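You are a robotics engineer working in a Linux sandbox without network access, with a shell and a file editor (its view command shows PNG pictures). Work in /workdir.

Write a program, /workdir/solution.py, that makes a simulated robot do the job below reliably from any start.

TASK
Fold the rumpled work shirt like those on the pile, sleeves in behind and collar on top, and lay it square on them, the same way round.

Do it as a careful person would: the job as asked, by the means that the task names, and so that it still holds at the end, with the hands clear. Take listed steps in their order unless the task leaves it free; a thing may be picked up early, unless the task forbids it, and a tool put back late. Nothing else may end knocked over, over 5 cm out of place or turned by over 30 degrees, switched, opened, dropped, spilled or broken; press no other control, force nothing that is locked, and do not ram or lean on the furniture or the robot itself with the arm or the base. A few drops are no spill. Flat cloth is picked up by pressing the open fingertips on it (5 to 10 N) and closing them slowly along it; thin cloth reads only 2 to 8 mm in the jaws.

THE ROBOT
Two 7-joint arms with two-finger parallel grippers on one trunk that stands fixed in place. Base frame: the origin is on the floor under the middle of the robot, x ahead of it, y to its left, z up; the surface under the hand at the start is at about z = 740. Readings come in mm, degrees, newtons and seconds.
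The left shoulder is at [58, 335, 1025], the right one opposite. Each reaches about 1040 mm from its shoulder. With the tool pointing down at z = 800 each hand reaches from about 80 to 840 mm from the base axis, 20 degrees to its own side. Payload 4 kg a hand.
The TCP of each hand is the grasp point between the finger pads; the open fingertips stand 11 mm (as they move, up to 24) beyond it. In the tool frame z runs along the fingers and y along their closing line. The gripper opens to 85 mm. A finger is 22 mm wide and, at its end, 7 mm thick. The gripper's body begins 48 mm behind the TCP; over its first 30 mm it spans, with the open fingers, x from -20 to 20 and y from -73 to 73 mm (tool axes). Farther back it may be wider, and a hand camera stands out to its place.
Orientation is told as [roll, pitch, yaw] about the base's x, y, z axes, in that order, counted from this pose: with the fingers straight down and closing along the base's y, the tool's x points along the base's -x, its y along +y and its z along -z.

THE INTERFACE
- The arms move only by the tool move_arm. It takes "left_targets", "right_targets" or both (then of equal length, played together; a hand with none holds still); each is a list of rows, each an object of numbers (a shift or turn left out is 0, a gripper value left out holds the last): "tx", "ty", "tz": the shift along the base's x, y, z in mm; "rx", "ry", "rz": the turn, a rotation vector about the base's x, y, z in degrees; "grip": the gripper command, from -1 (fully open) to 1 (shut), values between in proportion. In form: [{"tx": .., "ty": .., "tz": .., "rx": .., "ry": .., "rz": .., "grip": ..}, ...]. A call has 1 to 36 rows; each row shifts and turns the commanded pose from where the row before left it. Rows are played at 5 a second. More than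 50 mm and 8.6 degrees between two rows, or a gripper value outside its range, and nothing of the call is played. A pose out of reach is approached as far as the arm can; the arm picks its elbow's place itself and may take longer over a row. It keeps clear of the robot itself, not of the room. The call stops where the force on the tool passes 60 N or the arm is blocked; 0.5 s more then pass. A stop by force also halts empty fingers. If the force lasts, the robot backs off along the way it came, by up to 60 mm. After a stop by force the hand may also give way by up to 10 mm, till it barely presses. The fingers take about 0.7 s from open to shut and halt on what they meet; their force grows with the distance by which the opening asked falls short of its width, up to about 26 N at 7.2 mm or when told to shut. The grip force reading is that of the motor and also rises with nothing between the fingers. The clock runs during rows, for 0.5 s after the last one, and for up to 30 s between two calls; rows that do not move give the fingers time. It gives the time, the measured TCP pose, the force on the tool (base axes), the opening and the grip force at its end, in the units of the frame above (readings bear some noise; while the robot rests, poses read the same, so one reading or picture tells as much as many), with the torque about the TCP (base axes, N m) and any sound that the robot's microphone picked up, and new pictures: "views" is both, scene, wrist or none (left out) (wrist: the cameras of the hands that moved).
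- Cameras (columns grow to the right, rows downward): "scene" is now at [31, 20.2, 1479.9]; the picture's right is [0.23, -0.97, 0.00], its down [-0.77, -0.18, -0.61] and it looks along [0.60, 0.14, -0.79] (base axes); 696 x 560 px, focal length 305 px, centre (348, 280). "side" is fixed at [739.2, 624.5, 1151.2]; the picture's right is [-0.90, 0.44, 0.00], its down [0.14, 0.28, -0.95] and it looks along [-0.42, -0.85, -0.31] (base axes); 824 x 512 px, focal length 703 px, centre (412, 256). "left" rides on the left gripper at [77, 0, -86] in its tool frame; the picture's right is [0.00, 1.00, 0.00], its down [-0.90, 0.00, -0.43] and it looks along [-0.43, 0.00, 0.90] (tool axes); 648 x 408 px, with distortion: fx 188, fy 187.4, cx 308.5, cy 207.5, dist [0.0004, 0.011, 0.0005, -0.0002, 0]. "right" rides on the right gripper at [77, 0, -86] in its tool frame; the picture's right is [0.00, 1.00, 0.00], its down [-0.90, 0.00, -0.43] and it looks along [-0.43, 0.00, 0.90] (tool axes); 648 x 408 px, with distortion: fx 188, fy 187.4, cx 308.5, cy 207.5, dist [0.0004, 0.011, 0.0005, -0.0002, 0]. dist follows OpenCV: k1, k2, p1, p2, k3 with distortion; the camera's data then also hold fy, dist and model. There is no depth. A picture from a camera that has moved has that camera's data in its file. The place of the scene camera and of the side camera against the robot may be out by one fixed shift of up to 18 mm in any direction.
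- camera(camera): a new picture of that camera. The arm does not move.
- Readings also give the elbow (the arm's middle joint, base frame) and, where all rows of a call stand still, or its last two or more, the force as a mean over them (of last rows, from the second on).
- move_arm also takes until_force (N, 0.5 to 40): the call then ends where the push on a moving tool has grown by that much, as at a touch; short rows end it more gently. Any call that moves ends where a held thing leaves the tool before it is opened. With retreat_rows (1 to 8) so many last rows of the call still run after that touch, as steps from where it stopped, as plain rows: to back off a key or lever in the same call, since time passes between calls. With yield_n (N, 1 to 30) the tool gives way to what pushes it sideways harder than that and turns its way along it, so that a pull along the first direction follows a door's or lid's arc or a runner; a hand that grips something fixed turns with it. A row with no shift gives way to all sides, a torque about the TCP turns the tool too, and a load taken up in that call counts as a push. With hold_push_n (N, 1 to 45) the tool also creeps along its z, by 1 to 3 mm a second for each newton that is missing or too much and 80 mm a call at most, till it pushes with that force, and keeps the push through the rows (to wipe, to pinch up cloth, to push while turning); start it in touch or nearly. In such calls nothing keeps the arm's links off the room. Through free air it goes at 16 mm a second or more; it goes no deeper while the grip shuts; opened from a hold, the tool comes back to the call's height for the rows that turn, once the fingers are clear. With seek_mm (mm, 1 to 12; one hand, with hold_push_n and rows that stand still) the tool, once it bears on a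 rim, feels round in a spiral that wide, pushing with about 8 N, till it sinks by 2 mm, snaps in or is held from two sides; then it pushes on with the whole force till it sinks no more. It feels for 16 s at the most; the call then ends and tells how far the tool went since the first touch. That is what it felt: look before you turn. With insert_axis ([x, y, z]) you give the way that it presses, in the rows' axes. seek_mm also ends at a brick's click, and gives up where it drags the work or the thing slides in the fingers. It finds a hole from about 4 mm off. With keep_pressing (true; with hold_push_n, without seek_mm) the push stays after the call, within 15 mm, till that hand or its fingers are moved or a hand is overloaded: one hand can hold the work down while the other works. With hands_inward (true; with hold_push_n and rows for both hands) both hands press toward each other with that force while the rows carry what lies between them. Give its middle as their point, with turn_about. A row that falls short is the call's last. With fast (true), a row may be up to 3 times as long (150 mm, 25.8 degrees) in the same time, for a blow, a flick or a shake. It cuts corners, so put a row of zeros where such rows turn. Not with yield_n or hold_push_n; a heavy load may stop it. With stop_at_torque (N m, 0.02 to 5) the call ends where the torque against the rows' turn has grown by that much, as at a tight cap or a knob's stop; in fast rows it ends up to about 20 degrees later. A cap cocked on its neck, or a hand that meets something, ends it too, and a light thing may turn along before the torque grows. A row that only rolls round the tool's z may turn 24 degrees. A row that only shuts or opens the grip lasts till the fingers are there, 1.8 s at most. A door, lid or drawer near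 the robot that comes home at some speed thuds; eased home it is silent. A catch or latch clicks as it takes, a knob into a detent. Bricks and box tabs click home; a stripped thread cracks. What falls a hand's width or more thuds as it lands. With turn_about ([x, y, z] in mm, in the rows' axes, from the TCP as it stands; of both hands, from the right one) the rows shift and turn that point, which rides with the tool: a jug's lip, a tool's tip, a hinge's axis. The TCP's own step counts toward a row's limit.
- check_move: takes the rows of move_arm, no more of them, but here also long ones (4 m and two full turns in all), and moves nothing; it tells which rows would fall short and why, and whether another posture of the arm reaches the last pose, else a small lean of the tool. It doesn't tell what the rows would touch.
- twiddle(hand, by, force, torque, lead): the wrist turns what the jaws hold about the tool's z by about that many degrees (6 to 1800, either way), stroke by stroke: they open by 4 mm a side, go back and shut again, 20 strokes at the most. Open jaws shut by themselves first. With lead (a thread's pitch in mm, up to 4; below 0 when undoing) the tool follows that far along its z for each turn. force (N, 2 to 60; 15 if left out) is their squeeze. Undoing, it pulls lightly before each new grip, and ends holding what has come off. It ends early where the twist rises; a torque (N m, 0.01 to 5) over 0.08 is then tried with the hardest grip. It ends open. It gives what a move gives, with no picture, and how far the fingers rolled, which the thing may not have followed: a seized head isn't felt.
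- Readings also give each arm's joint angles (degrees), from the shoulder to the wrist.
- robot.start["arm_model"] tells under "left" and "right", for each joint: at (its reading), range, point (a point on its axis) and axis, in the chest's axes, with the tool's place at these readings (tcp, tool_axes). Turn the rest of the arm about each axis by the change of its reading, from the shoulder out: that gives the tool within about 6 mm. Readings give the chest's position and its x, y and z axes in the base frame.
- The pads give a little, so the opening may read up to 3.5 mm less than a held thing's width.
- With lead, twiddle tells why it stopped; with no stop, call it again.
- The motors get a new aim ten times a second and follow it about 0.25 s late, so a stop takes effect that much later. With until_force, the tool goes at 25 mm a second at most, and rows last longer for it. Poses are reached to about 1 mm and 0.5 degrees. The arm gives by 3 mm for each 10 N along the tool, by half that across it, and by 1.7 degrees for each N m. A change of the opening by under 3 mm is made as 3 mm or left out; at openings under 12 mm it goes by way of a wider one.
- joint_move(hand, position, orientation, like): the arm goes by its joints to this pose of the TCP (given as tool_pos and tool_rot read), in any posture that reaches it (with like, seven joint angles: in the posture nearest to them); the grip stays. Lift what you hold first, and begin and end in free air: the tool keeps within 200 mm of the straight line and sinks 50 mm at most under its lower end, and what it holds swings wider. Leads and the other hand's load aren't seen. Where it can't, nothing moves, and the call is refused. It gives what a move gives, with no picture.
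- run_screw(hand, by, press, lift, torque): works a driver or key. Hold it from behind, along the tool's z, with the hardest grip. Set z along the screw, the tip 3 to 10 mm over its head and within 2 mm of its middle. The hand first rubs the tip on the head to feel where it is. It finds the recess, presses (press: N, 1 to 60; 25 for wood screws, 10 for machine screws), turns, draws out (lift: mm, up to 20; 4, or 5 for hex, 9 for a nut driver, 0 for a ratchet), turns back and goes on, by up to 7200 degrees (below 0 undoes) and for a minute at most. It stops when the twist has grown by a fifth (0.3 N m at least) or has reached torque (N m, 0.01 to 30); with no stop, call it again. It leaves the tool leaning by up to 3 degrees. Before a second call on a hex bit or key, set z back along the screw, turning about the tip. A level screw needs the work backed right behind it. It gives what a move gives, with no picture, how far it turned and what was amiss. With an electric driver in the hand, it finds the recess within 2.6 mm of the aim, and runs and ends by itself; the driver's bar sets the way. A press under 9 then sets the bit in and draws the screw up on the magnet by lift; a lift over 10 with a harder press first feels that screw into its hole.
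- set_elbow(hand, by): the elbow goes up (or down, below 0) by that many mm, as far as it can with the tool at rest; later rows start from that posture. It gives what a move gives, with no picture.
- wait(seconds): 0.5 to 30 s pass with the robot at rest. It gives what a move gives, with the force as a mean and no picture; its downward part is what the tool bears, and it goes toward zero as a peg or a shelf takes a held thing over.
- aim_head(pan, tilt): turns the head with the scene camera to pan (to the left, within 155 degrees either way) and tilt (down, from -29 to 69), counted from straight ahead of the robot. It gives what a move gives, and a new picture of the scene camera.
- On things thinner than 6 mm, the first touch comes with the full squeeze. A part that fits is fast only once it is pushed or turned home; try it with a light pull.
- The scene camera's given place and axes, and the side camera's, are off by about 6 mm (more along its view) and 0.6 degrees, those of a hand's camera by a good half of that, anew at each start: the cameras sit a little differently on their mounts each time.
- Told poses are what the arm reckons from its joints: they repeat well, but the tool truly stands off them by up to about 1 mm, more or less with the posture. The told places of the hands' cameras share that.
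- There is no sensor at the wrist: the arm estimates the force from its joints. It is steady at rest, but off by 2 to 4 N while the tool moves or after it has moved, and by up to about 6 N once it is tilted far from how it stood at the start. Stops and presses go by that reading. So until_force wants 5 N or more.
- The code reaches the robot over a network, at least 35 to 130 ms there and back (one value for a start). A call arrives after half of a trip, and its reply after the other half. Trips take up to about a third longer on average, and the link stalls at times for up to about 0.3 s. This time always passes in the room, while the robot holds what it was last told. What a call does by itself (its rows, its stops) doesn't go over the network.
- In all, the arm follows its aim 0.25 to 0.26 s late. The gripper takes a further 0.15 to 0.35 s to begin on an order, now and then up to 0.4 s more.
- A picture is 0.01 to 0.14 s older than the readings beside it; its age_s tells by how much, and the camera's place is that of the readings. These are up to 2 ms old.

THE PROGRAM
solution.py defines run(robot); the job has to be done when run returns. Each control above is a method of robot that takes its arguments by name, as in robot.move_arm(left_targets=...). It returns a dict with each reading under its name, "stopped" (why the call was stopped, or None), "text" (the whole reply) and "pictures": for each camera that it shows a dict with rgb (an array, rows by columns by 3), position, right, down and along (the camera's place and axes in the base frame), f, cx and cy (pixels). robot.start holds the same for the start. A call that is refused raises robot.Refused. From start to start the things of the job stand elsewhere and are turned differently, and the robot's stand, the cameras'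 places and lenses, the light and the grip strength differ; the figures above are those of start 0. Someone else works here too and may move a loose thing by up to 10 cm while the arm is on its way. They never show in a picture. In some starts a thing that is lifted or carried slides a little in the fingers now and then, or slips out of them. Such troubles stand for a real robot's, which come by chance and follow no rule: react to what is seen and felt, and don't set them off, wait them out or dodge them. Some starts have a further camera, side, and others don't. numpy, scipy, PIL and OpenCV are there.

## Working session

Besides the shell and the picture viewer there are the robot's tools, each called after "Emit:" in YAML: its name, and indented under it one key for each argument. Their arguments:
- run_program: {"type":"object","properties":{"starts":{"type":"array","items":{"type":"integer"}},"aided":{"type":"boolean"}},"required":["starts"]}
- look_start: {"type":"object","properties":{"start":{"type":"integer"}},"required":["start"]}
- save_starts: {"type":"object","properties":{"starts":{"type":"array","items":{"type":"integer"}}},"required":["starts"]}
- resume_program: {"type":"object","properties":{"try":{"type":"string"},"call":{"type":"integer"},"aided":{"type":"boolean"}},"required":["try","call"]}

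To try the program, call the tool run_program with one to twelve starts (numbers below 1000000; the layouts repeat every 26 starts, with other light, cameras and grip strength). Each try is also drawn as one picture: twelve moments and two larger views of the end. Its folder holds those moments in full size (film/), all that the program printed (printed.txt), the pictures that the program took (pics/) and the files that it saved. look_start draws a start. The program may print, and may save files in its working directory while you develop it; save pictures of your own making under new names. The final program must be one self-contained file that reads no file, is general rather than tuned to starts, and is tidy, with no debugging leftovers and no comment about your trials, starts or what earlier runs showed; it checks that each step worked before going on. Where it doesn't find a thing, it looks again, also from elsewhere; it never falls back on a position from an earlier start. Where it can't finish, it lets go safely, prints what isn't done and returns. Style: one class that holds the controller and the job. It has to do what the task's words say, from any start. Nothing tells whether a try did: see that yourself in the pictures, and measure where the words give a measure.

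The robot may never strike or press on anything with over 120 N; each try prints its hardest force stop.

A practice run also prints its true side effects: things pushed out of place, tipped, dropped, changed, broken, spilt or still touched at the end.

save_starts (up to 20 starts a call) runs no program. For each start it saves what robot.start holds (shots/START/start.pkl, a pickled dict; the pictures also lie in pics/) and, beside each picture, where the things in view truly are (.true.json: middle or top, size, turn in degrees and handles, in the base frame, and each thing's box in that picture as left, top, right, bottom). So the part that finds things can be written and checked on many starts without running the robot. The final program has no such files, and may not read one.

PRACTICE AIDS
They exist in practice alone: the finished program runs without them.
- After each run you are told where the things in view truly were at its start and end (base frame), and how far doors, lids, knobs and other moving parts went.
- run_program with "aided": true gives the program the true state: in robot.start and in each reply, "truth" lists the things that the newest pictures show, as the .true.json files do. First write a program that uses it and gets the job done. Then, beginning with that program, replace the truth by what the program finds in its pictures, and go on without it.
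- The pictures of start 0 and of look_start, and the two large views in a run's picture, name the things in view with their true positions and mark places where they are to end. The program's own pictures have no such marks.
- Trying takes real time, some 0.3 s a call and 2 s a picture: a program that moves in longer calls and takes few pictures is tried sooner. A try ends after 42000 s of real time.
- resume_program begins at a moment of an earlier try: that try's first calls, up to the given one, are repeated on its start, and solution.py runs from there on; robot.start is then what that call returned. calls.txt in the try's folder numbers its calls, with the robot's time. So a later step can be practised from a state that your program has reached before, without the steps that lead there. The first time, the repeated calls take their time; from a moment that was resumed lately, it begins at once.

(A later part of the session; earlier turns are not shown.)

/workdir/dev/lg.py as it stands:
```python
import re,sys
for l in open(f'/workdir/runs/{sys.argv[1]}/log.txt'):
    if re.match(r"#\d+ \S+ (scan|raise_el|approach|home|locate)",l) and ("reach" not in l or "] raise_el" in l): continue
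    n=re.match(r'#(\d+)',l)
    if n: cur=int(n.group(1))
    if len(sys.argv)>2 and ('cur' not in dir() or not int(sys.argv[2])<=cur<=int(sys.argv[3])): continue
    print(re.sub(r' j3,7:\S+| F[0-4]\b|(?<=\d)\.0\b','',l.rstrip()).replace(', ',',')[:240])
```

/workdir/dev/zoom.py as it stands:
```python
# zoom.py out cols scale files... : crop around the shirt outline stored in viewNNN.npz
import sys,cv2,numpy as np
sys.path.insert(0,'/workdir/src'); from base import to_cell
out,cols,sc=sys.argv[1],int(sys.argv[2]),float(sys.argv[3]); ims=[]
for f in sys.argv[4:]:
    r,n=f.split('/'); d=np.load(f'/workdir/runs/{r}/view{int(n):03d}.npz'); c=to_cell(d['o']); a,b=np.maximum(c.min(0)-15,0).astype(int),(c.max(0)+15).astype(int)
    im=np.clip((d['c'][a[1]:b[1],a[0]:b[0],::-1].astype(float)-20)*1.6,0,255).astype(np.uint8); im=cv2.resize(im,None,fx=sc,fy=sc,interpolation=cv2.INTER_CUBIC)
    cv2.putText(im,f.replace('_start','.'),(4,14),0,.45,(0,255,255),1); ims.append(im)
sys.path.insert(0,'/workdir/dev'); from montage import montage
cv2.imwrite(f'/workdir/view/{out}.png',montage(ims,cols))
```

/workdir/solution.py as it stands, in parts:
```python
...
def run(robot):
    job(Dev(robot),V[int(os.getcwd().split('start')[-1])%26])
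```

Emit:
run_program:
  starts: [6,18,8,1,21,11]
  aided: true

```text
start 6: the program ran to its end; ended at 441 s after 183 calls; force stops 0; side effects: ws shirt is still touched; picture: runs/021_start6/film.png
truly, at the start (base frame, mm): rumpled work shirt middle [520.0, -155.0, 785.0], its own corners (two of the hem, then the upper outer ends) [[517.0, -143.0, 795.0], [443.0, -194.0, 741.0], [494.0, -149.0, 741.0], [563.0, -272.0, 741.0]], the middle of its top edge [529.0, -192.0, 744.0], 13% lying open; boxed cell middle [518.0, 255.0, 750.0], turned 5.0 degrees
truly, at the end (base frame, mm): rumpled work shirt middle [647.0, -181.0, 745.0], its own corners (two of the hem, then the upper outer ends) [[547.0, -118.0, 747.0], [805.0, 209.0, 758.0], [326.0, -27.0, 751.0], [799.0, -500.0, 740.0]], the middle of its top edge [456.0, -383.0, 742.0], 72% lying open; boxed cell middle [518.0, 255.0, 750.0], turned 5.0 degrees; brown accessory box left lid wing middle [594.0, 471.0, 741.0], turned to 0.0 degrees (shut 90.0, open 0.0); folded work shirt middle [574.0, -761.0, 769.0], turned -71.0 degrees; folded work shirt middle [578.0, -770.0, 749.0], turned -73.0 degrees; brown accessory box lid flap middle [483.0, 378.0, 741.0], turned to 0.0 degrees (shut 90.0, open 0.0); brown accessory box lid middle [483.0, 474.0, 741.0], turned to 0.0 degrees (shut 90.0, open 0.0); brown accessory box left back ear middle [604.0, 576.0, 741.0], turned to 0.0 degrees (shut 90.0, open 0.0)
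truly, parts that move: brown accessory box lid flap turns from 90 (shut) to 0 (open) degrees: 0 at the start, 0 to 0 on the way, 0 at the end; brown accessory box lid turns from 90 (shut) to 0 (open) degrees: 0 at the start, 0 to 0 on the way, 0 at the end; brown accessory box right lid wing turns from 90 (shut) to 0 (open) degrees: 0 at the start, 0 to 0 on the way, 0 at the end; brown accessory box left lid wing turns from 90 (shut) to 0 (open) degrees: 0 at the start, 0 to 0 on the way, 0 at the end; brown accessory box left back ear turns from 90 (shut) to 0 (open) degrees: 0 at the start, 0 to 0 on the way, 0 at the end

start 18: the program ran to its end; ended at 375 s after 155 calls; force stops 0; side effects: none; picture: runs/021_start18/film.png
truly, at the start (base frame, mm): rumpled work shirt middle [541.0, 495.0, 785.0], its own corners (two of the hem, then the upper outer ends) [[542.0, 507.0, 795.0], [456.0, 482.0, 741.0], [519.0, 509.0, 741.0], [545.0, 370.0, 741.0]], the middle of its top edge [538.0, 457.0, 744.0], 13% lying open; folded work shirt middle [604.0, -51.0, 769.0], turned -90.0 degrees; folded work shirt middle [610.0, -60.0, 749.0], turned -93.0 degrees
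truly, at the end (base frame, mm): rumpled work shirt middle [589.0, -58.0, 794.0], its own corners (two of the hem, then the upper outer ends) [[726.0, -6.0, 802.0], [679.0, -168.0, 794.0], [686.0, -167.0, 802.0], [676.0, -48.0, 795.0]], the middle of its top edge [776.0, -55.0, 781.0], 28% lying open; folded work shirt middle [604.0, -51.0, 769.0], turned -90.0 degrees; folded work shirt middle [610.0, -60.0, 749.0], turned -93.0 degrees
truly, parts that move: brown accessory box left lid wing turns from 90 (shut) to 0 (open) degrees: 0 at the start, 0 to 0 on the way, 0 at the end; brown accessory box lid flap turns from 90 (shut) to 0 (open) degrees: 0 at the start, 0 to 0 on the way, 0 at the end; brown accessory box right lid wing turns from 90 (shut) to 0 (open) degrees: 0 at the start, 0 to 0 on the way, 0 at the end; brown accessory box lid turns from 90 (shut) to 0 (open) degrees: 0 at the start, 0 to 0 on the way, 0 at the end

start 8: the program ran to its end; ended at 342 s after 134 calls; force stops 0; side effects: none; picture: runs/021_start8/film.png
truly, at the start (base frame, mm): rumpled work shirt middle [490.0, -54.0, 785.0], its own corners (two of the hem, then the upper outer ends) [[494.0, -43.0, 795.0], [404.0, -45.0, 741.0], [471.0, -35.0, 741.0], [463.0, -176.0, 741.0]], the middle of its top edge [477.0, -90.0, 744.0], 13% lying open; boxed cell middle [468.0, 405.0, 750.0], turned 5.0 degrees
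truly, at the end (base frame, mm): rumpled work shirt middle [501.0, -714.0, 791.0], its own corners (two of the hem, then the upper outer ends) [[623.0, -548.0, 788.0], [717.0, -748.0, 798.0], [609.0, -794.0, 798.0], [566.0, -670.0, 786.0]], the middle of its top edge [646.0, -666.0, 785.0], 29% lying open; boxed cell middle [468.0, 405.0, 750.0], turned 5.0 degrees; brown accessory box lid flap middle [433.0, 528.0, 741.0], turned to 0.0 degrees (shut 90.0, open 0.0)
truly, parts that move: brown accessory box lid flap turns from 90 (shut) to 0 (open) degrees: 0 at the start, 0 to 0 on the way, 0 at the end; brown accessory box left lid wing turns from 90 (shut) to 0 (open) degrees: 0 at the start, 0 to 0 on the way, 0 at the end; brown accessory box lid turns from 90 (shut) to 0 (open) degrees: 0 at the start, 0 to 0 on the way, 0 at the end; brown accessory box left back ear turns from 90 (shut) to 0 (open) degrees: 0 at the start, 0 to 0 on the way, 0 at the end; brown accessory box right lid wing turns from 90 (shut) to 0 (open) degrees: 0 at the start, 0 to 0 on the way, 0 at the end; brown accessory box back wall turns from 90 (shut) to 0 (open) degrees: -0 at the start, -0 to -0 on the way, -0 at the end; brown accessory box right back ear turns from 90 (shut) to 0 (open) degrees: 0 at the start, 0 to 0 on the way, 0 at the end

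start 1: the program ran to its end; ended at 522 s after 212 calls; force stops 0; side effects: ws shirt is still touched; picture: runs/021_start1/film.png
truly, at the start (base frame, mm): rumpled work shirt middle [549.0, 19.0, 785.0], its own corners (two of the hem, then the upper outer ends) [[551.0, 31.0, 795.0], [464.0, 8.0, 741.0], [527.0, 34.0, 741.0], [551.0, -106.0, 741.0]], the middle of its top edge [545.0, -19.0, 744.0], 13% lying open; boxed cell middle [568.0, 405.0, 750.0], turned 5.0 degrees
truly, at the end (base frame, mm): rumpled work shirt middle [573.0, 32.0, 749.0], its own corners (two of the hem, then the upper outer ends) [[580.0, -324.0, 751.0], [540.0, -311.0, 754.0], [421.0, 241.0, 750.0], [629.0, 204.0, 772.0]], the middle of its top edge [569.0, 331.0, 742.0], 49% lying open; boxed cell middle [568.0, 408.0, 750.0], turned 3.0 degrees; brown accessory box lid flap middle [533.0, 528.0, 741.0], turned to 0.0 degrees (shut 90.0, open 0.0); folded work shirt middle [680.0, -651.0, 769.0], turned -79.0 degrees; folded work shirt middle [685.0, -651.0, 749.0], turned -82.0 degrees; brown accessory box lid middle [533.0, 624.0, 741.0], turned to 0.0 degrees (shut 90.0, open 0.0); brown accessory box right lid wing middle [422.0, 621.0, 741.0], turned to 0.0 degrees (shut 90.0, open 0.0); brown accessory box left lid wing middle [644.0, 621.0, 741.0], turned to 0.0 degrees (shut 90.0, open 0.0)
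truly, parts that move: brown accessory box lid flap turns from 90 (shut) to 0 (open) degrees: 0 at the start, 0 to 0 on the way, 0 at the end; brown accessory box left lid wing turns from 90 (shut) to 0 (open) degrees: 0 at the start, 0 to 0 on the way, 0 at the end; brown accessory box lid turns from 90 (shut) to 0 (open) degrees: 0 at the start, 0 to 0 on the way, 0 at the end; brown accessory box left back ear turns from 90 (shut) to 0 (open) degrees: 0 at the start, 0 to 0 on the way, 0 at the end; brown accessory box right lid wing turns from 90 (shut) to 0 (open) degrees: 0 at the start, 0 to 0 on the way, 0 at the end; brown accessory box back wall turns from 90 (shut) to 0 (open) degrees: -0 at the start, -0 to -0 on the way, -0 at the end; brown accessory box right back ear turns from 90 (shut) to 0 (open) degrees: 0 at the start, 0 to 0 on the way, 0 at the end

start 21: the program ran to its end; ended at 343 s after 140 calls; force stops 0; side effects: none; picture: runs/021_start21/film.png
truly, at the start (base frame, mm): rumpled work shirt middle [516.0, -131.0, 785.0], its own corners (two of the hem, then the upper outer ends) [[520.0, -120.0, 795.0], [429.0, -126.0, 741.0], [496.0, -113.0, 741.0], [494.0, -254.0, 741.0]], the middle of its top edge [504.0, -168.0, 744.0], 13% lying open; boxed cell middle [518.0, 355.0, 750.0], turned 5.0 degrees
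truly, at the end (base frame, mm): rumpled work shirt middle [615.0, -593.0, 791.0], its own corners (two of the hem, then the upper outer ends) [[731.0, -492.0, 786.0], [804.0, -691.0, 767.0], [752.0, -704.0, 790.0], [672.0, -484.0, 802.0]], the middle of its top edge [781.0, -537.0, 781.0], 30% lying open; boxed cell middle [518.0, 355.0, 750.0], turned 5.0 degrees; brown accessory box lid flap middle [483.0, 478.0, 741.0], turned to 0.0 degrees (shut 90.0, open 0.0)
truly, parts that move: brown accessory box lid flap turns from 90 (shut) to 0 (open) degrees: 0 at the start, 0 to 0 on the way, 0 at the end; brown accessory box left lid wing turns from 90 (shut) to 0 (open) degrees: 0 at the start, 0 to 0 on the way, 0 at the end; brown accessory box lid turns from 90 (shut) to 0 (open) degrees: 0 at the start, 0 to 0 on the way, 0 at the end; brown accessory box left back ear turns from 90 (shut) to 0 (open) degrees: 0 at the start, 0 to 0 on the way, 0 at the end; brown accessory box right lid wing turns from 90 (shut) to 0 (open) degrees: 0 at the start, 0 to 0 on the way, 0 at the end; brown accessory box back wall turns from 90 (shut) to 0 (open) degrees: -0 at the start, -0 to -0 on the way, -0 at the end; brown accessory box right back ear turns from 90 (shut) to 0 (open) degrees: 0 at the start, 0 to 0 on the way, 0 at the end

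start 11: the program ran to its end; ended at 290 s after 110 calls; force stops 0; side effects: none; picture: runs/021_start11/film.png
truly, at the start (base frame, mm): rumpled work shirt middle [477.0, 70.0, 785.0], its own corners (two of the hem, then the upper outer ends) [[478.0, 82.0, 795.0], [392.0, 54.0, 741.0], [454.0, 83.0, 741.0], [486.0, -55.0, 741.0]], the middle of its top edge [475.0, 32.0, 744.0], 13% lying open; boxed cell middle [468.0, 455.0, 750.0], turned 5.0 degrees; folded work shirt middle [457.0, -483.0, 769.0], turned -80.0 degrees; brown accessory box lid flap middle [433.0, 578.0, 741.0], turned to 0.0 degrees (shut 90.0, open 0.0)
truly, at the end (base frame, mm): rumpled work shirt middle [452.0, -484.0, 794.0], its own corners (two of the hem, then the upper outer ends) [[579.0, -425.0, 791.0], [589.0, -553.0, 797.0], [547.0, -547.0, 806.0], [534.0, -413.0, 807.0]], the middle of its top edge [619.0, -457.0, 781.0], 28% lying open; folded work shirt middle [457.0, -483.0, 769.0], turned -80.0 degrees; boxed cell middle [468.0, 455.0, 750.0], turned 5.0 degrees; folded work shirt middle [462.0, -482.0, 749.0], turned -83.0 degrees
truly, parts that move: brown accessory box lid flap turns from 90 (shut) to 0 (open) degrees: 0 at the start, 0 to 0 on the way, 0 at the end; brown accessory box left lid wing turns from 90 (shut) to 0 (open) degrees: 0 at the start, 0 to 0 on the way, 0 at the end; brown accessory box lid turns from 90 (shut) to 0 (open) degrees: 0 at the start, 0 to 0 on the way, 0 at the end; brown accessory box left back ear turns from 90 (shut) to 0 (open) degrees: 0 at the start, 0 to 0 on the way, 0 at the end; brown accessory box right lid wing turns from 90 (shut) to 0 (open) degrees: 0 at the start, 0 to 0 on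 the way, 0 at the end; brown accessory box back wall turns from 90 (shut) to 0 (open) degrees: -0 at the start, -0 to -0 on the way, -0 at the end; brown accessory box right back ear turns from 90 (shut) to 0 (open) degrees: 0 at the start, 0 to 0 on the way, 0 at the end
```

```bash
cd /workdir; cat > dev/sum.sh <<'E'
#!/bin/bash
for d in /workdir/runs/$1_start*; do echo "=== ${d##*/}"; grep -E 'PRINT|>> (flat|sides|package|placed|true|stack|returned)|QUIT' $d/log.txt | sed 's/, /,/g; s/\.0\b//g; s/^ *>> //' | uniq | cut -c1-300; done
E
chmod +x dev/sum.sh; dev/sum.sh 021
```

```text
=== 021_start1
flat? pose=[506,-88,56.9] collar=15 length=649.6 skew=10.7 hem=13.9 width=0 up=0 creases=0.03
flat? pose=[686,-238,72.7] collar=12.8 length=655.2 skew=6.7 hem=12.7 width=168.7 up=0 creases=0.028
flat? pose=[623,-326,90.9] collar=1.8 length=649.3 skew=0.733 hem=0.568 width=466.2 up=1 creases=0.043
flat? pose=[612,-324,90.1] collar=2.4 length=658.7 skew=1.7 hem=0.878 width=470 up=0 creases=0.022
sides held=[[236.7,583.8],[222.6,12.2]] stops=[98,42] pose=[618.3,-324.9,90.5] edges=[[-244,88.1],[-243.1,97],[-241.8,104.3],[-300.5,103.6],[-297.5,102.6]] neck=[1.1,656.3]
PRINT Attempt 1 did not work out: the first side is not folded straight.
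flat? pose=[538,-329,83.6] collar=4.6 length=666 skew=4.5 hem=6 width=332.4 up=0 creases=0.046
flat? pose=[656,-345,91.4] collar=2.4 length=658.5 skew=2.1 hem=1.7 width=454.2 up=1 creases=0.007
flat? pose=[643,-300,90] collar=1.2 length=662.4 skew=0.156 hem=0.455 width=474 up=0 creases=0
sides held=[[230.8,585.9],[222.7,11.4]] stops=[98,42] pose=[647.8,-301.6,90.3] edges=[[-241.6,92.4],[-239.1,102.9],[-238.4,107.6],[-337.7,110.3],[-305.1,110.9]] neck=[-2.6,660.8]
sides held=[[-295.9,554.3],[-226.7,10]] stops=[72,82] pose=[647.8,-301.6,90.3] edges=[[-129.6,86.4],[-133.1,96.9],[-136.4,103.6],[-139.7,108.3],[-137.2,108.9]] neck=[-6.2,659.5]
PRINT Attempt 2 did not work out: the sides are not folded straight.
flat? pose=[624,-313,88.5] collar=6.7 length=671.7 skew=2.5 hem=3.2 width=210.3 up=0 creases=0.094
flat? pose=[793,-364,92.2] collar=7.3 length=701.1 skew=11.2 hem=1.2 width=145.7 up=0 creases=0.022
flat? pose=[609,-299,85] collar=4.3 length=577.7 skew=27.6 hem=26.7 width=245.9 up=1 creases=0.024
flat? pose=[609,-319,92.6] collar=2 length=650.1 skew=3.2 hem=0.863 width=468.5 up=0 creases=0
sides held=[[243.7,559.6],[218.8,5.3]] stops=[98,42] pose=[613.3,-319.3,92.6] edges=[[-239.6,108.8],[-243.1,111.8],[-245.9,114.1],[-277.6,113.2],[-274.2,118.6]] neck=[-0.9,650.2]
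QUIT
=== 021_start11
flat? pose=[438,-41,59.5] collar=15 length=651.3 skew=10.9 hem=14.2 width=0 up=0 creases=0.026
flat? pose=[573,-179,71.9] collar=12.5 length=649.1 skew=6.7 hem=11.7 width=180.2 up=0 creases=0.031
flat? pose=[624,-309,95.9] collar=2.2 length=654.6 skew=1.6 hem=2.1 width=471.3 up=1 creases=0
flat? pose=[574,-279,89.7] collar=0.852 length=663.5 skew=0.013 hem=1 width=466.1 up=0 creases=0
sides held=[[245.5,585.7],[221.5,13.7]] stops=[98,42] pose=[576.2,-278.9,89.8] edges=[[-236.4,131.6],[-236.8,139.3],[-239.3,142.8],[-317.8,140.3],[-292.1,137.9]] neck=[-0.7,663]
sides held=[[-289.2,550.4],[-221.9,8.1]] stops=[55.5,48] pose=[576.2,-278.9,89.8] edges=[[-104.4,125.6],[-114.8,133.3],[-125.3,134.8],[-137.8,134.3],[-138.2,133.9]] neck=[-3.1,661.6]
package pose=[578,59.3,90.3] edges=[[-129.9,132.1],[-131.7,132.3],[-135.5,134.5],[-135.4,134.7],[-135.2,134.9],[-135,135],[-136.8,135.2]] ends=[[1.2,323.2],[-1,331.1],[-1.3,322.7],[2.3,334.4],[4.2,314.2]] neck=[-11.4,320.5]
PRINT The folded shirt measures 270 by 334 mm.
stack pose=[577.8,59.3,90.2] held=[[112.2,36.7],[-114.7,32.4]] hang=289.5
true corners=[[146.2,143.8],[-143.5,148.2],[-128.9,-161.1],[127.1,-160.5]] centre=[0.1,-5.1] neck=[2.5,164.1] own=[[-35.9,130.2],[91.9,117.8],[78.7,77.5],[-55.6,88]] top=42
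placed edges=[[-135.1,131.6],[-137.2,133.4],[-149.2,139.5],[-152.3,143.6],[-152.2,145.7]] ends=[[-174.5,158.2],[-172.7,182.8],[-171.9,171.7],[-171.4,184.4],[-169.9,159.3]] print=[1.7,1] slant=-1 creases=0.023
PRINT On the pile it overhangs by 12 mm,and its print is 2 mm off the middle.
PRINT The shirt lies folded on the pile.
=== 021_start18
flat? pose=[499,393,79.5] collar=15 length=653.4 skew=11.2 hem=8.3 width=0 up=0 creases=0.022
flat? pose=[669,283,66.3] collar=12.5 length=618.7 skew=25.7 hem=7.7 width=374.5 up=0 creases=0.035
flat? pose=[626,137,91.6] collar=1.5 length=641.8 skew=2.4 hem=2.4 width=458.4 up=1 creases=0.012
flat? pose=[666,157,91] collar=3.9 length=625.5 skew=3.3 hem=5.6 width=454.2 up=0 creases=0.062
flat? pose=[648,150,87.6] collar=2.5 length=662.7 skew=0.688 hem=0.046 width=460.8 up=1 creases=0.005
flat? pose=[624,148,90.1] collar=2.6 length=658.2 skew=0.68 hem=0.1 width=476 up=0 creases=0.001
sides held=[[234.2,577.3],[220.7,8.5]] stops=[98,42] pose=[632.6,147.1,90.5] edges=[[-240.3,119.8],[-239.3,124.8],[-239.9,132.2],[-312.5,131.6],[-291.4,130.6]] neck=[7.1,658.1]
sides held=[[-283.7,555.2],[-229.3,12.2]] stops=[68.3,61.4] pose=[632.6,147.1,90.5] edges=[[-132.2,107.8],[-139.2,116.8],[-143.9,124.2],[-140.5,127.6],[-135.4,126.7]] neck=[1.8,656.7]
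package pose=[626.5,185.8,86.1] edges=[[-134.6,136.1],[-133.8,133.5],[-134.2,132.8],[-132.5,132.1],[-129.9,133.2],[-131.9,132.7],[-131,128]] ends=[[-3.9,331.5],[-3.2,353.9],[-2.1,335.3],[4.9,354.4],[7.6,334.5]] neck=[-3.8,335.8]
PRINT The folded shirt measures 265 by 354 mm.
stack pose=[626.7,185.8,86.1] held=[[107.2,44.4],[-116.8,30.3]] hang=309.4
true corners=[[149,150],[-130,156],[-130,-165],[130,-181]] centre=[7,-15] neck=[4,172] own=[[-45,122],[117,75],[116,82],[-3,72]] top=39
placed edges=[[-140.4,129.6],[-134.8,133.2],[-133.2,138.8],[-137.5,148.5],[-137.8,144.2]] ends=[[-173.1,163],[-174.9,185.2],[-182.5,173.6],[-184.1,188],[-185.9,166.1]] print=[-10.2,12.6] slant=-1.9 creases=0.019
PRINT On the pile it overhangs by 8 mm,and its print is 10 mm off the middle.
PRINT The shirt lies folded on the pile.
=== 021_start21
flat? pose=[453,-225,70] collar=15 length=648.7 skew=11.4 hem=10 width=0 up=0 creases=0.035
flat? pose=[636,-304,72.3] collar=13.1 length=641.3 skew=4.6 hem=9.4 width=382.6 up=0 creases=0.039
flat? pose=[593,-382,90.4] collar=2.1 length=643.6 skew=1.5 hem=1.1 width=460 up=1 creases=0.052
flat? pose=[590,-368,87.6] collar=1.7 length=658.1 skew=0.959 hem=0.934 width=466.8 up=0 creases=0.004
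sides held=[[226.7,583.1],[223.8,11]] stops=[98,42] pose=[592.8,-367.4,87.8] edges=[[-240.4,140],[-240.8,145.8],[-244.5,148],[-334.3,146.1],[-296.4,135.9]] neck=[0.5,655.3]
sides held=[[-291.1,551.6],[-226.9,8.7]] stops=[48.5,42.8] pose=[592.8,-367.4,87.8] edges=[[-118.6,132],[-124.7,141.7],[-128.1,142.1],[-124,142.4],[-118.7,133.9]] neck=[-3.6,654.2]
package pose=[612.6,-40,90.1] edges=[[-134.6,135.4],[-136.6,135.4],[-136.6,137.5],[-138.5,137.5],[-136.5,137.5],[-134.4,133.6],[-132.4,127.6]] ends=[[6.1,332.1],[2.1,344.1],[-2,320],[-4.1,329.9],[-2.1,315.9]] neck=[-1.2,320]
PRINT The folded shirt measures 272 by 344 mm.
stack pose=[612.8,-40,90.1] held=[[118.8,31.6],[-117.4,37.4]] hang=299.1
true corners=[[156.7,146.6],[-147.9,121.6],[-130.6,-177.6],[136.9,-161.1]] centre=[6.6,-12.5] neck=[-2.8,161.9] own=[[-59.8,126],[152,144.9],[149.2,91.4],[-83.7,71.6]] top=43
placed edges=[[-140,140.8],[-140.4,141.9],[-156.1,152],[-161.7,159.7],[-153.4,158.4]] ends=[[-182.1,150.6],[-182.6,173.1],[-177.1,166.6],[-177.2,188.3],[-175.9,169.5]] print=[-2.3,1.3] slant=1.7 creases=0.022
PRINT On the pile it overhangs by 24 mm,and its print is 2 mm off the middle.
true corners=[[156.7,146.6],[-147.9,121.6],[-130.6,-177.6],[136.9,-161.1]] centre=[6.6,-12.5] neck=[-2.8,161.9] own=[[-59.8,126],[152,144.9],[149.2,91.4],[-83.7,71.6]] top=43
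true corners=[[160,144.5],[-145.5,123.9],[-132.7,-176.2],[135.1,-163.6]] centre=[7.8,-12.6] neck=[-0.3,162.4] own=[[-57.3,126.7],[154.1,142],[152.3,88.5],[-81.2,72.2]] top=43
returned pose=[624.5,-585.6,15.3] home=[626.2,-586.3,14.7]
PRINT The shirt lies folded on the pile.
=== 021_start6
flat? pose=[517,-270,101.5] collar=15 length=652.3 skew=11.8 hem=10.3 width=0 up=0 creases=0.024
flat? pose=[650,-327,70] collar=8.9 length=546 skew=22.2 hem=12.3 width=227.4 up=0 creases=0.027
flat? pose=[619,-439,92] collar=4.9 length=564.2 skew=32.1 hem=21.8 width=142.1 up=1 creases=0.051
flat? pose=[686,-453,99.9] collar=1.3 length=607.4 skew=3.9 hem=2.6 width=428.4 up=0 creases=0.022
flat? pose=[584,-468,88.5] collar=1.9 length=613.8 skew=6.1 hem=3.5 width=402.3 up=1 creases=0.08
flat? pose=[609,-480,88.6] collar=1.5 length=622.1 skew=0.828 hem=2.6 width=416.1 up=0 creases=0.064
flat? pose=[613,-468,89.1] collar=1.6 length=607.8 skew=4.9 hem=1.6 width=370 up=1 creases=0.109
flat? pose=[538,-214,95.9] collar=15 length=653.8 skew=11.7 hem=8.1 width=0 up=0 creases=0.044
flat? pose=[605,-288,56] collar=15 length=645.4 skew=4.2 hem=3.4 width=268 up=0 creases=0.047
flat? pose=[620,-373,67] collar=15 length=593 skew=2.6 hem=8.9 width=337.7 up=0 creases=0.037
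flat? pose=[580,-454,78.2] collar=11.2 length=601.8 skew=31.2 hem=1.3 width=498.6 up=0 creases=0.021
QUIT
=== 021_start8
flat? pose=[425,-146,44.1] collar=15 length=648.9 skew=10.8 hem=13.9 width=0 up=0 creases=0.033
flat? pose=[581,-247,67.4] collar=11.9 length=633 skew=17.7 hem=7.4 width=387.5 up=0 creases=0.032
flat? pose=[586,-342,91.4] collar=1.4 length=656.8 skew=1.2 hem=1.4 width=470.4 up=1 creases=0.008
flat? pose=[605,-313,88] collar=0.897 length=656.7 skew=1.8 hem=0.755 width=472.6 up=0 creases=0.017
sides held=[[219.7,583.4],[224.5,10.9]] stops=[98,42] pose=[605.9,-312.8,88.2] edges=[[-241.4,123.1],[-238.9,123.5],[-243.6,130.6],[-338.4,124.2],[-289.9,120.4]] neck=[1,657.2]
sides held=[[-288.9,550.1],[-224.6,8.4]] stops=[71.6,62.4] pose=[605.9,-312.8,88.2] edges=[[-129.4,113.1],[-130.8,117.4],[-139.6,124.9],[-142.3,122.2],[-142.1,118.1]] neck=[-2.2,656.4]
package pose=[606.9,40.6,88.8] edges=[[-131.7,132.6],[-132.5,131.8],[-131.3,131],[-130.1,130.2],[-128.9,129.4],[-127.7,128.6],[-126.5,129.7]] ends=[[3.2,347.2],[1.8,356.1],[-4.7,337.4],[-1.2,333],[-2.4,329.8]] neck=[-1.3,334.8]
PRINT The folded shirt measures 260 by 358 mm.
stack pose=[607.1,40.6,89] held=[[114.4,30.6],[-114.3,36.4]] hang=313.4
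true corners=[[126.3,165.8],[-170.4,128.2],[-119.3,-191.2],[131.6,-165.4]] centre=[-2.7,-22.6] neck=[-5.9,129.6] own=[[-123.4,145.8],[92.3,175.2],[105.3,57.8],[-26.2,52.6]] top=46
placed edges=[[-131.4,139.3],[-146.5,141.7],[-157.6,148.1],[-162.9,149.8],[-157.5,142.6]] ends=[[-201.2,153.5],[-195.5,177.8],[-184.5,168],[-176.4,181.2],[-175.6,172.8]] print=[-2,-38.2] slant=2.1 creases=0.04
PRINT On the pile it overhangs by 23 mm,and its print is 2 mm off the middle.
true corners=[[126.3,165.8],[-170.4,128.2],[-119.3,-191.2],[131.6,-165.4]] centre=[-2.7,-22.6] neck=[-5.9,129.6] own=[[-123.4,145.8],[92.3,175.2],[105.3,57.8],[-26.2,52.6]] top=46
true corners=[[126.2,166.4],[-165.1,123.7],[-120.2,-191.2],[131.3,-165.6]] centre=[-2.6,-22.2] neck=[-6.1,130.5] own=[[-125.7,143],[93.1,174.4],[105.5,57.7],[-25.7,52.8]] top=46
returned pose=[527.6,-715.6,16.6] home=[537.7,-710.7,19.4]
PRINT The shirt lies folded on the pile.
```

```bash
cd /workdir && cat > dev/stages.py <<'E'
# stages.py scale run... : flat, far fold, near fold, package, placed views (last of each) per run
import sys,re,subprocess
a=[]
for r in sys.argv[2:]:
    cur=0; st={}
    for l in open(f'/workdir/runs/{r}/log.txt'):
        m=re.match(r'#(\d+)',l)
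        if m: cur=int(m.group(1))
        if '>> flat?' in l: flat=cur; k=0
        if '>> sides' in l:
            k+=1; st[k]=cur
            if k==1: st={0:flat,1:cur}
        if '>> package' in l: st[3]=cur
        if '>> placed' in l: st[4]=cur
    if st: a+=[f'{r}/{st.get(i,st[max(st)])}' for i in range(5)]
subprocess.run(['python3','/workdir/dev/zoom.py','z','5',sys.argv[1]]+a)
E
python3 dev/stages.py 1.0 021_start11 021_start18 021_start21 021_start8 021_start1
```

```text
(no output)
```

View /workdir/view/z.png

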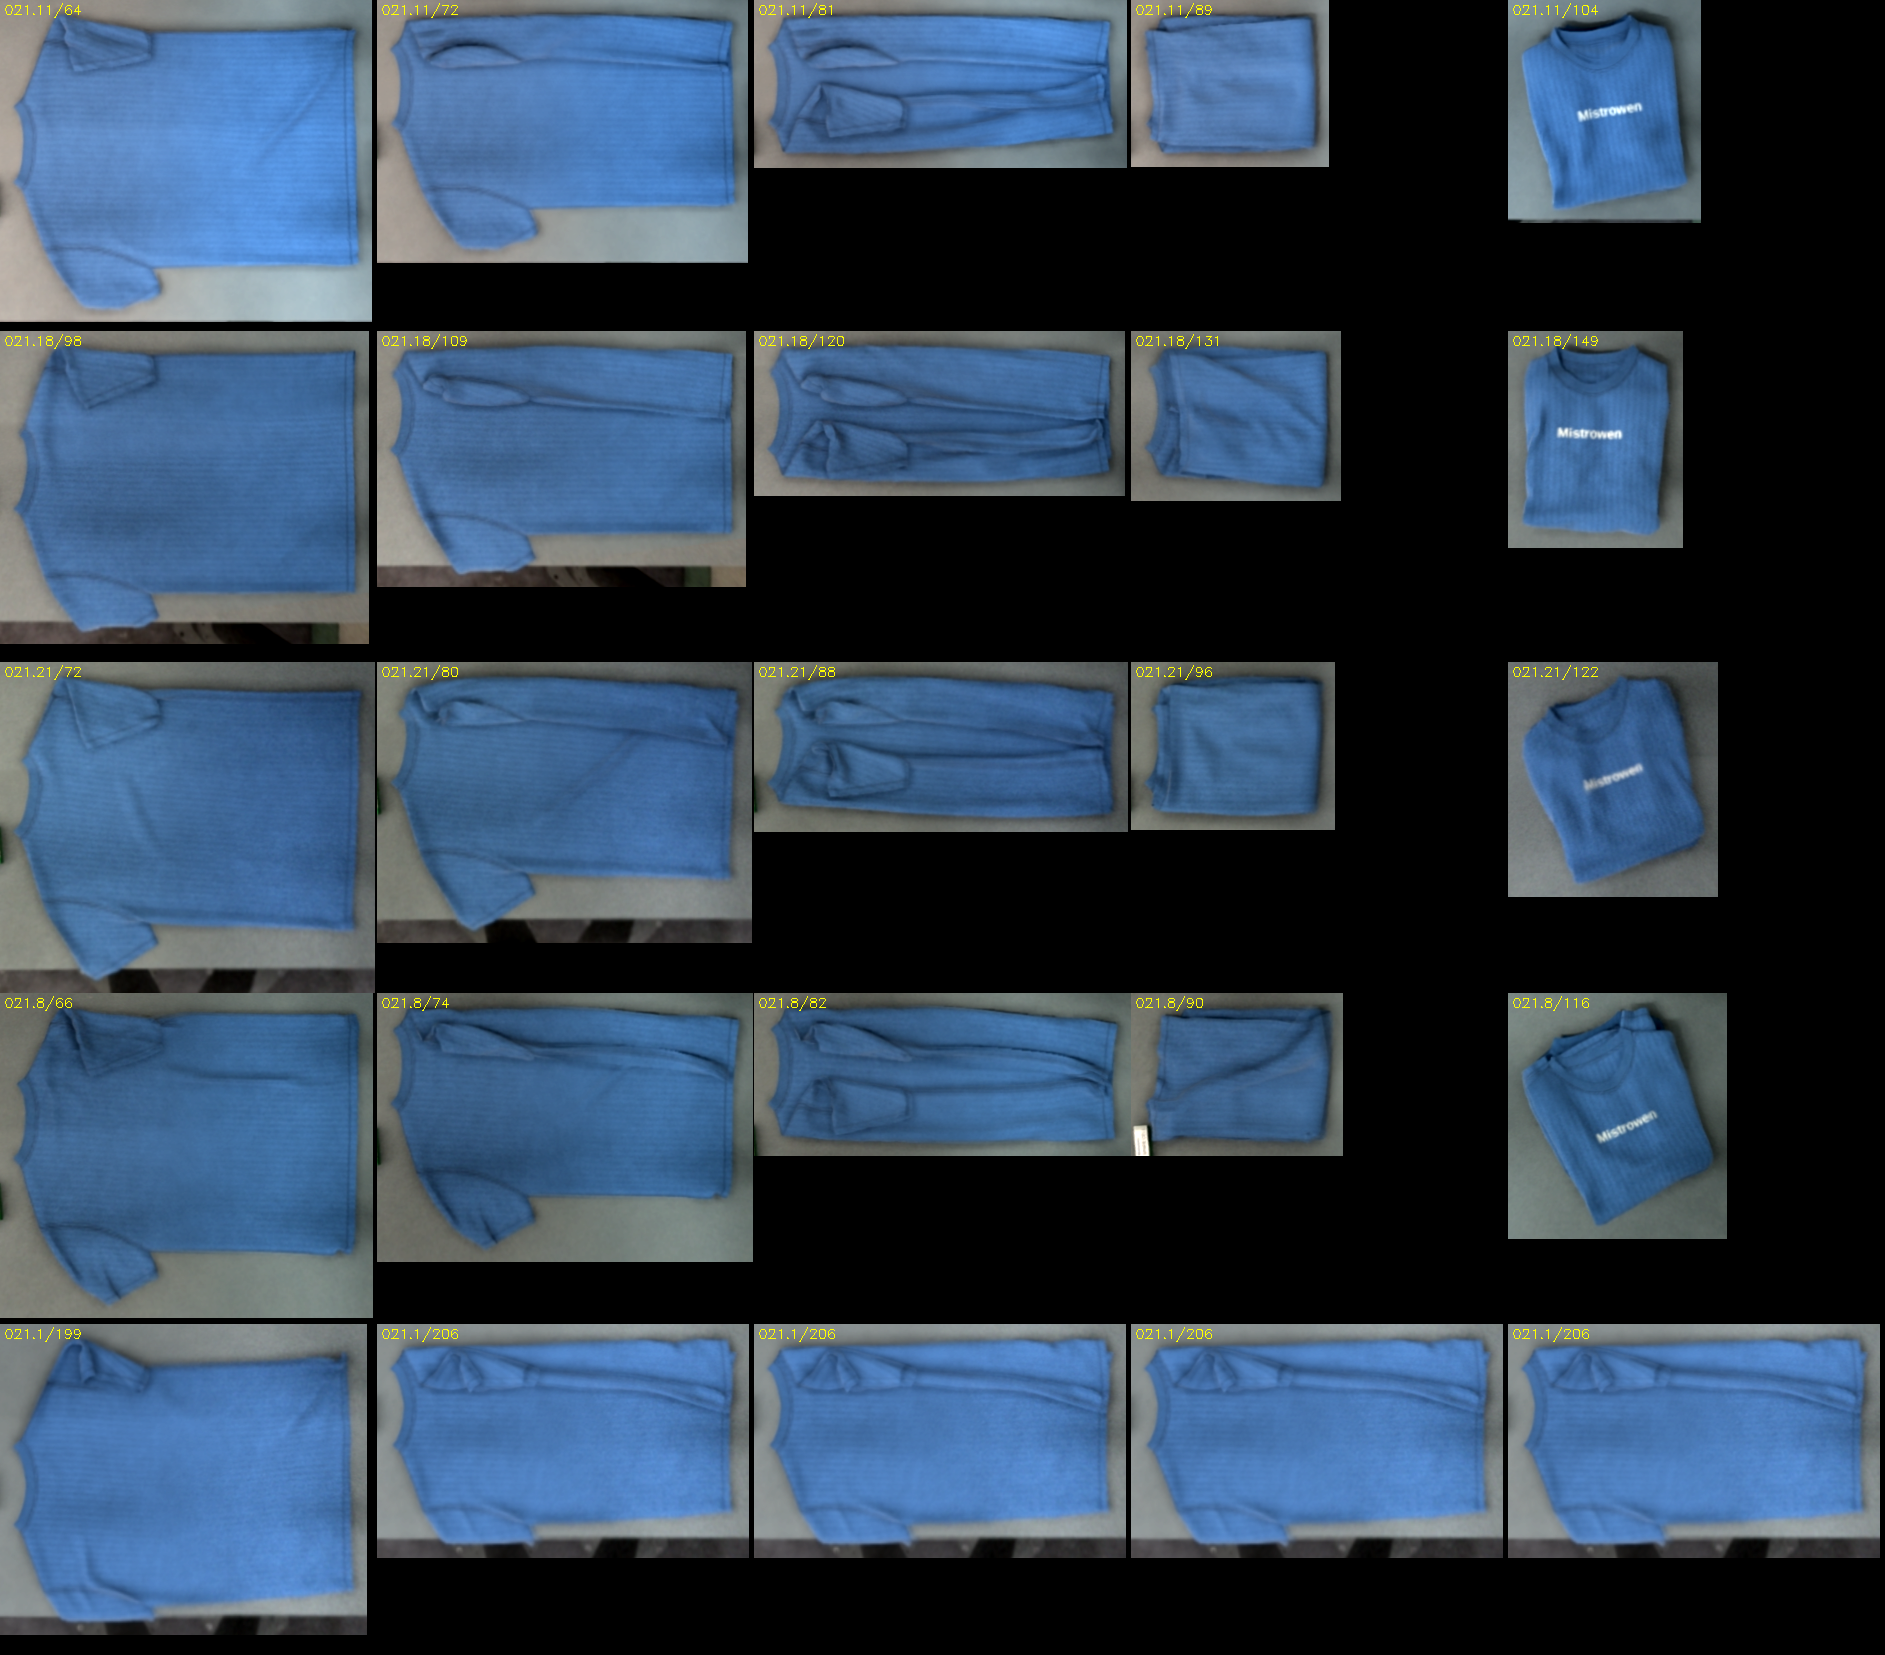

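```bash
cd /workdir && for s in 1 11 18 8 21; do echo == $s; python3 dev/lg.py 021_start$s | grep -B6 -A0 -E '>> sides.*stops=\[98' | grep -v '^--' | cut -c1-210; done; ls runs/021_start1/pics | grep scene | tr '\n' ' '; ls runs/021_start1/pics | grep side | head -3; cat runs/021_start1/calls.txt | sed -n 60,70p | cut -c1-200
```

```text
== 1
     T [[845,-316,745],[382,-322,744],[304,213,685],[754,232,753]] neck [611,332,742] 0.91 762
   >> flat? pose=[612,-324,90.1] collar=2.4 length=658.7 skew=1.7 hem=0.878 width=470 up=0 creases=0.022
#75 [192.7|2534] pinch<take(6) L[850,261,758] w3.5 t15 R[841,-311,758] w3.2 t14
#76 [195.3|2638] fold_over<fold_side(9) L[709,264,755] w3.5 t0 R[654,-315,755] w3.2 t0
#77 [197.4|2727] release<fold_side(5) L[673,265,844] w23.7 t0 R[604,-315,845] w24 t0
     T [[605,-314,761],[385,-322,744],[302,208,690],[644,235,750]] neck [613,334,742] 0.68 777
   >> sides held=[[236.7,583.8],[222.6,12.2]] stops=[98,42] pose=[618.3,-324.9,90.5] edges=[[-244,88.1],[-243.1,97],[-241.8,104.3],[-300.5,103.6],[-297.5,102.6]] neck=[1.1,656.3]
     T [[870,-297,750],[410,-303,742],[299,226,715],[800,246,755]] neck [639,362,742] 0.94 772
   >> flat? pose=[643,-300,90] collar=1.2 length=662.4 skew=0.156 hem=0.455 width=474 up=0 creases=0
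#116 [287.4|3781] pinch<take(6) L[875,284,759] w3.5 t21 R[870,-288,759] w2.9 t20
#117 [290.2|3857] fold_over<fold_side(10) L[741,289,755] w3.5 t0 R[686,-293,755] w2.9 t0
#118 [292.3|3915] release<fold_side(5) L[706,289,845] w23.7 t0 R[635,-295,844] w24 t0
     T [[642,-298,761],[415,-304,742],[297,226,721],[704,250,747]] neck [642,361,742] 0.7 779
   >> sides held=[[230.8,585.9],[222.7,11.4]] stops=[98,42] pose=[647.8,-301.6,90.3] edges=[[-241.6,92.4],[-239.1,102.9],[-238.4,107.6],[-337.7,110.3],[-305.1,110.9]] neck=[-2.6,660.8]
     T [[838,-312,753],[383,-324,742],[302,197,653],[823,205,764]] neck [580,327,742] 0.9 773
   >> flat? pose=[609,-319,92.6] collar=2 length=650.1 skew=3.2 hem=0.863 width=468.5 up=0 creases=0
#202 [495.2|6703] pinch<take(6) L[831,250,757] w4.5 t13 R[832,-304,757] w2.9 t12
#203 [497.6|6764] fold_over<fold_side(8) L[683,248,755] w4.5 t0 R[650,-316,754] w2.9 t0
#204 [500.3|6822] release<fold_side(5) L[647,246,845] w24.3 t0 R[601,-319,843] w24 t0
     T [[583,-321,751],[385,-323,742],[301,196,661],[643,202,773]] neck [585,330,742] 0.69 780
   >> sides held=[[243.7,559.6],[218.8,5.3]] stops=[98,42] pose=[613.3,-319.3,92.6] edges=[[-239.6,108.8],[-243.1,111.8],[-245.9,114.1],[-277.6,113.2],[-274.2,118.6]] neck=[-0.9,650.2]
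== 11
     T [[801,-272,765],[341,-279,744],[273,243,741],[749,293,752]] neck [576,390,742] 0.93 766
   >> flat? pose=[574,-279,89.7] collar=0.852 length=663.5 skew=0.013 hem=1 width=466.1 up=0 creases=0
#68 [183.6|2338] pinch<take(6) L[823,306,757] w3.5 t13 R[797,-266,756] w2.3 t8
#69 [186.3|2416] fold_over<fold_side(10) L[676,314,755] w3.5 t0 R[616,-273,754] w2.3 t0
#70 [188.6|2468] release<fold_side(5) L[639,315,844] w23.5 t0 R[565,-273,844] w23.5 t0
     T [[616,-265,767],[341,-280,744],[273,243,741],[674,302,747]] neck [576,390,742] 0.76 780
   >> sides held=[[245.5,585.7],[221.5,13.7]] stops=[98,42] pose=[576.2,-278.9,89.8] edges=[[-236.4,131.6],[-236.8,139.3],[-239.3,142.8],[-317.8,140.3],[-292.1,137.9]] neck=[-0.7,663]
== 18
     T [[862,146,752],[386,148,742],[287,685,708],[768,699,755]] neck [624,809,742] 0.93 764
   >> flat? pose=[624,148,90.1] collar=2.6 length=658.2 skew=0.68 hem=0.1 width=476 up=0 creases=0.001
#103 [251.6|3316] pinch<take(6) L[861,726,761] w3.5 t37 R[853,157,762] w2 t42
#104 [254.3|3406] fold_over<fold_side(10) L[721,730,754] w3.5 t10 R[667,154,755] w2 t12
#105 [257.3|3503] release<fold_side(5) L[685,731,844] w23.5 t6 R[617,153,844] w24 t6
     T [[629,156,754],[391,147,742],[293,684,711],[687,704,745]] neck [632,810,742] 0.74 791
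   >> sides held=[[234.2,577.3],[220.7,8.5]] stops=[98,42] pose=[632.6,147.1,90.5] edges=[[-240.3,119.8],[-239.3,124.8],[-239.9,132.2],[-312.5,131.6],[-291.4,130.6]] neck=[7.1,658.1]
== 8
     T [[840,-314,748],[361,-302,748],[296,201,741],[744,226,753]] neck [627,344,742] 0.91 769
   >> flat? pose=[605,-313,88] collar=0.897 length=656.7 skew=1.8 hem=0.755 width=472.6 up=0 creases=0.017
#70 [183.7|2267] pinch<take(6) L[844,263,757] w3.5 t15 R[831,-309,759] w2.9 t14
#71 [186.1|2372] fold_over<fold_side(9) L[723,275,755] w3.5 t0 R[647,-310,755] w2.9 t0
#72 [189.1|2436] release<fold_side(5) L[687,277,844] w24.3 t0 R[597,-309,842] w23.7 t0
     T [[608,-306,756],[363,-302,748],[296,201,741],[718,233,750]] neck [626,346,742] 0.74 778
   >> sides held=[[219.7,583.4],[224.5,10.9]] stops=[98,42] pose=[605.9,-312.8,88.2] edges=[[-241.4,123.1],[-238.9,123.5],[-243.6,130.6],[-338.4,124.2],[-289.9,120.4]] neck=[1,657.2]
== 21
     T [[810,-374,744],[359,-358,742],[259,178,738],[734,183,745]] neck [617,290,742] 0.91 759
   >> flat? pose=[590,-368,87.6] collar=1.7 length=658.1 skew=0.959 hem=0.934 width=466.8 up=0 creases=0.004
#76 [191.3|2388] pinch<take(6) L[841,206,757] w4.3 t16 R[817,-365,757] w2.4 t11
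#77 [194.5|2470] fold_over<fold_side(9) L[713,212,754] w4.3 t0 R[633,-357,753] w2.4 t0
#78 [196.6|2522] release<fold_side(5) L[676,214,844] w24.4 t0 R[582,-355,844] w24.4 t0
     T [[612,-349,763],[363,-358,742],[259,178,738],[729,196,752]] neck [617,290,742] 0.77 782
   >> sides held=[[226.7,583.1],[223.8,11]] stops=[98,42] pose=[592.8,-367.4,87.8] edges=[[-240.4,140],[-240.8,145.8],[-244.5,148],[-334.3,146.1],[-296.4,135.9]] neck=[0.5,655.3]
000_scene.json 000_scene.png 038_scene.json 038_scene.png 050_scene.json 050_scene.png 051_scene.json 051_scene.png 060_scene.json 060_scene.png 061_scene.json 061_scene.png 072_scene.json 072_scene.png 073_scene.json 073_scene.png 087_scene.json 087_scene.png 088_scene.json 088_scene.png 096_scene.json 096_scene.png 118_scene.json 118_scene.png 119_scene.json 119_scene.png 130_scene.json 130_scene.png 131_scene.json 131_scene.png 142_scene.json 142_scene.png 152_scene.json 152_scene.png 174_scene.json 174_scene.png 175_scene.json 175_scene.png 182_scene.json 182_scene.png 183_scene.json 183_scene.png 196_scene.json 196_scene.png 197_scene.json 197_scene.png 203_scene.json 203_scene.png 204_scene.json 204_scene.png 225_scene.json 225_scene.png 226_scene.json 226_scene.png 233_scene.json 233_scene.png 242_scene.json 242_scene.png 000_side.json
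000_side.png
60 157.7 s set_elbow
61 160.6 s move_arm
62 161.5 s set_elbow
63 162.4 s set_elbow
64 164.1 s move_arm
65 165.6 s set_elbow
66 166.9 s set_elbow
67 169.9 s move_arm
68 173.1 s move_arm
69 178.1 s move_arm
70 180.4 s move_arm
```

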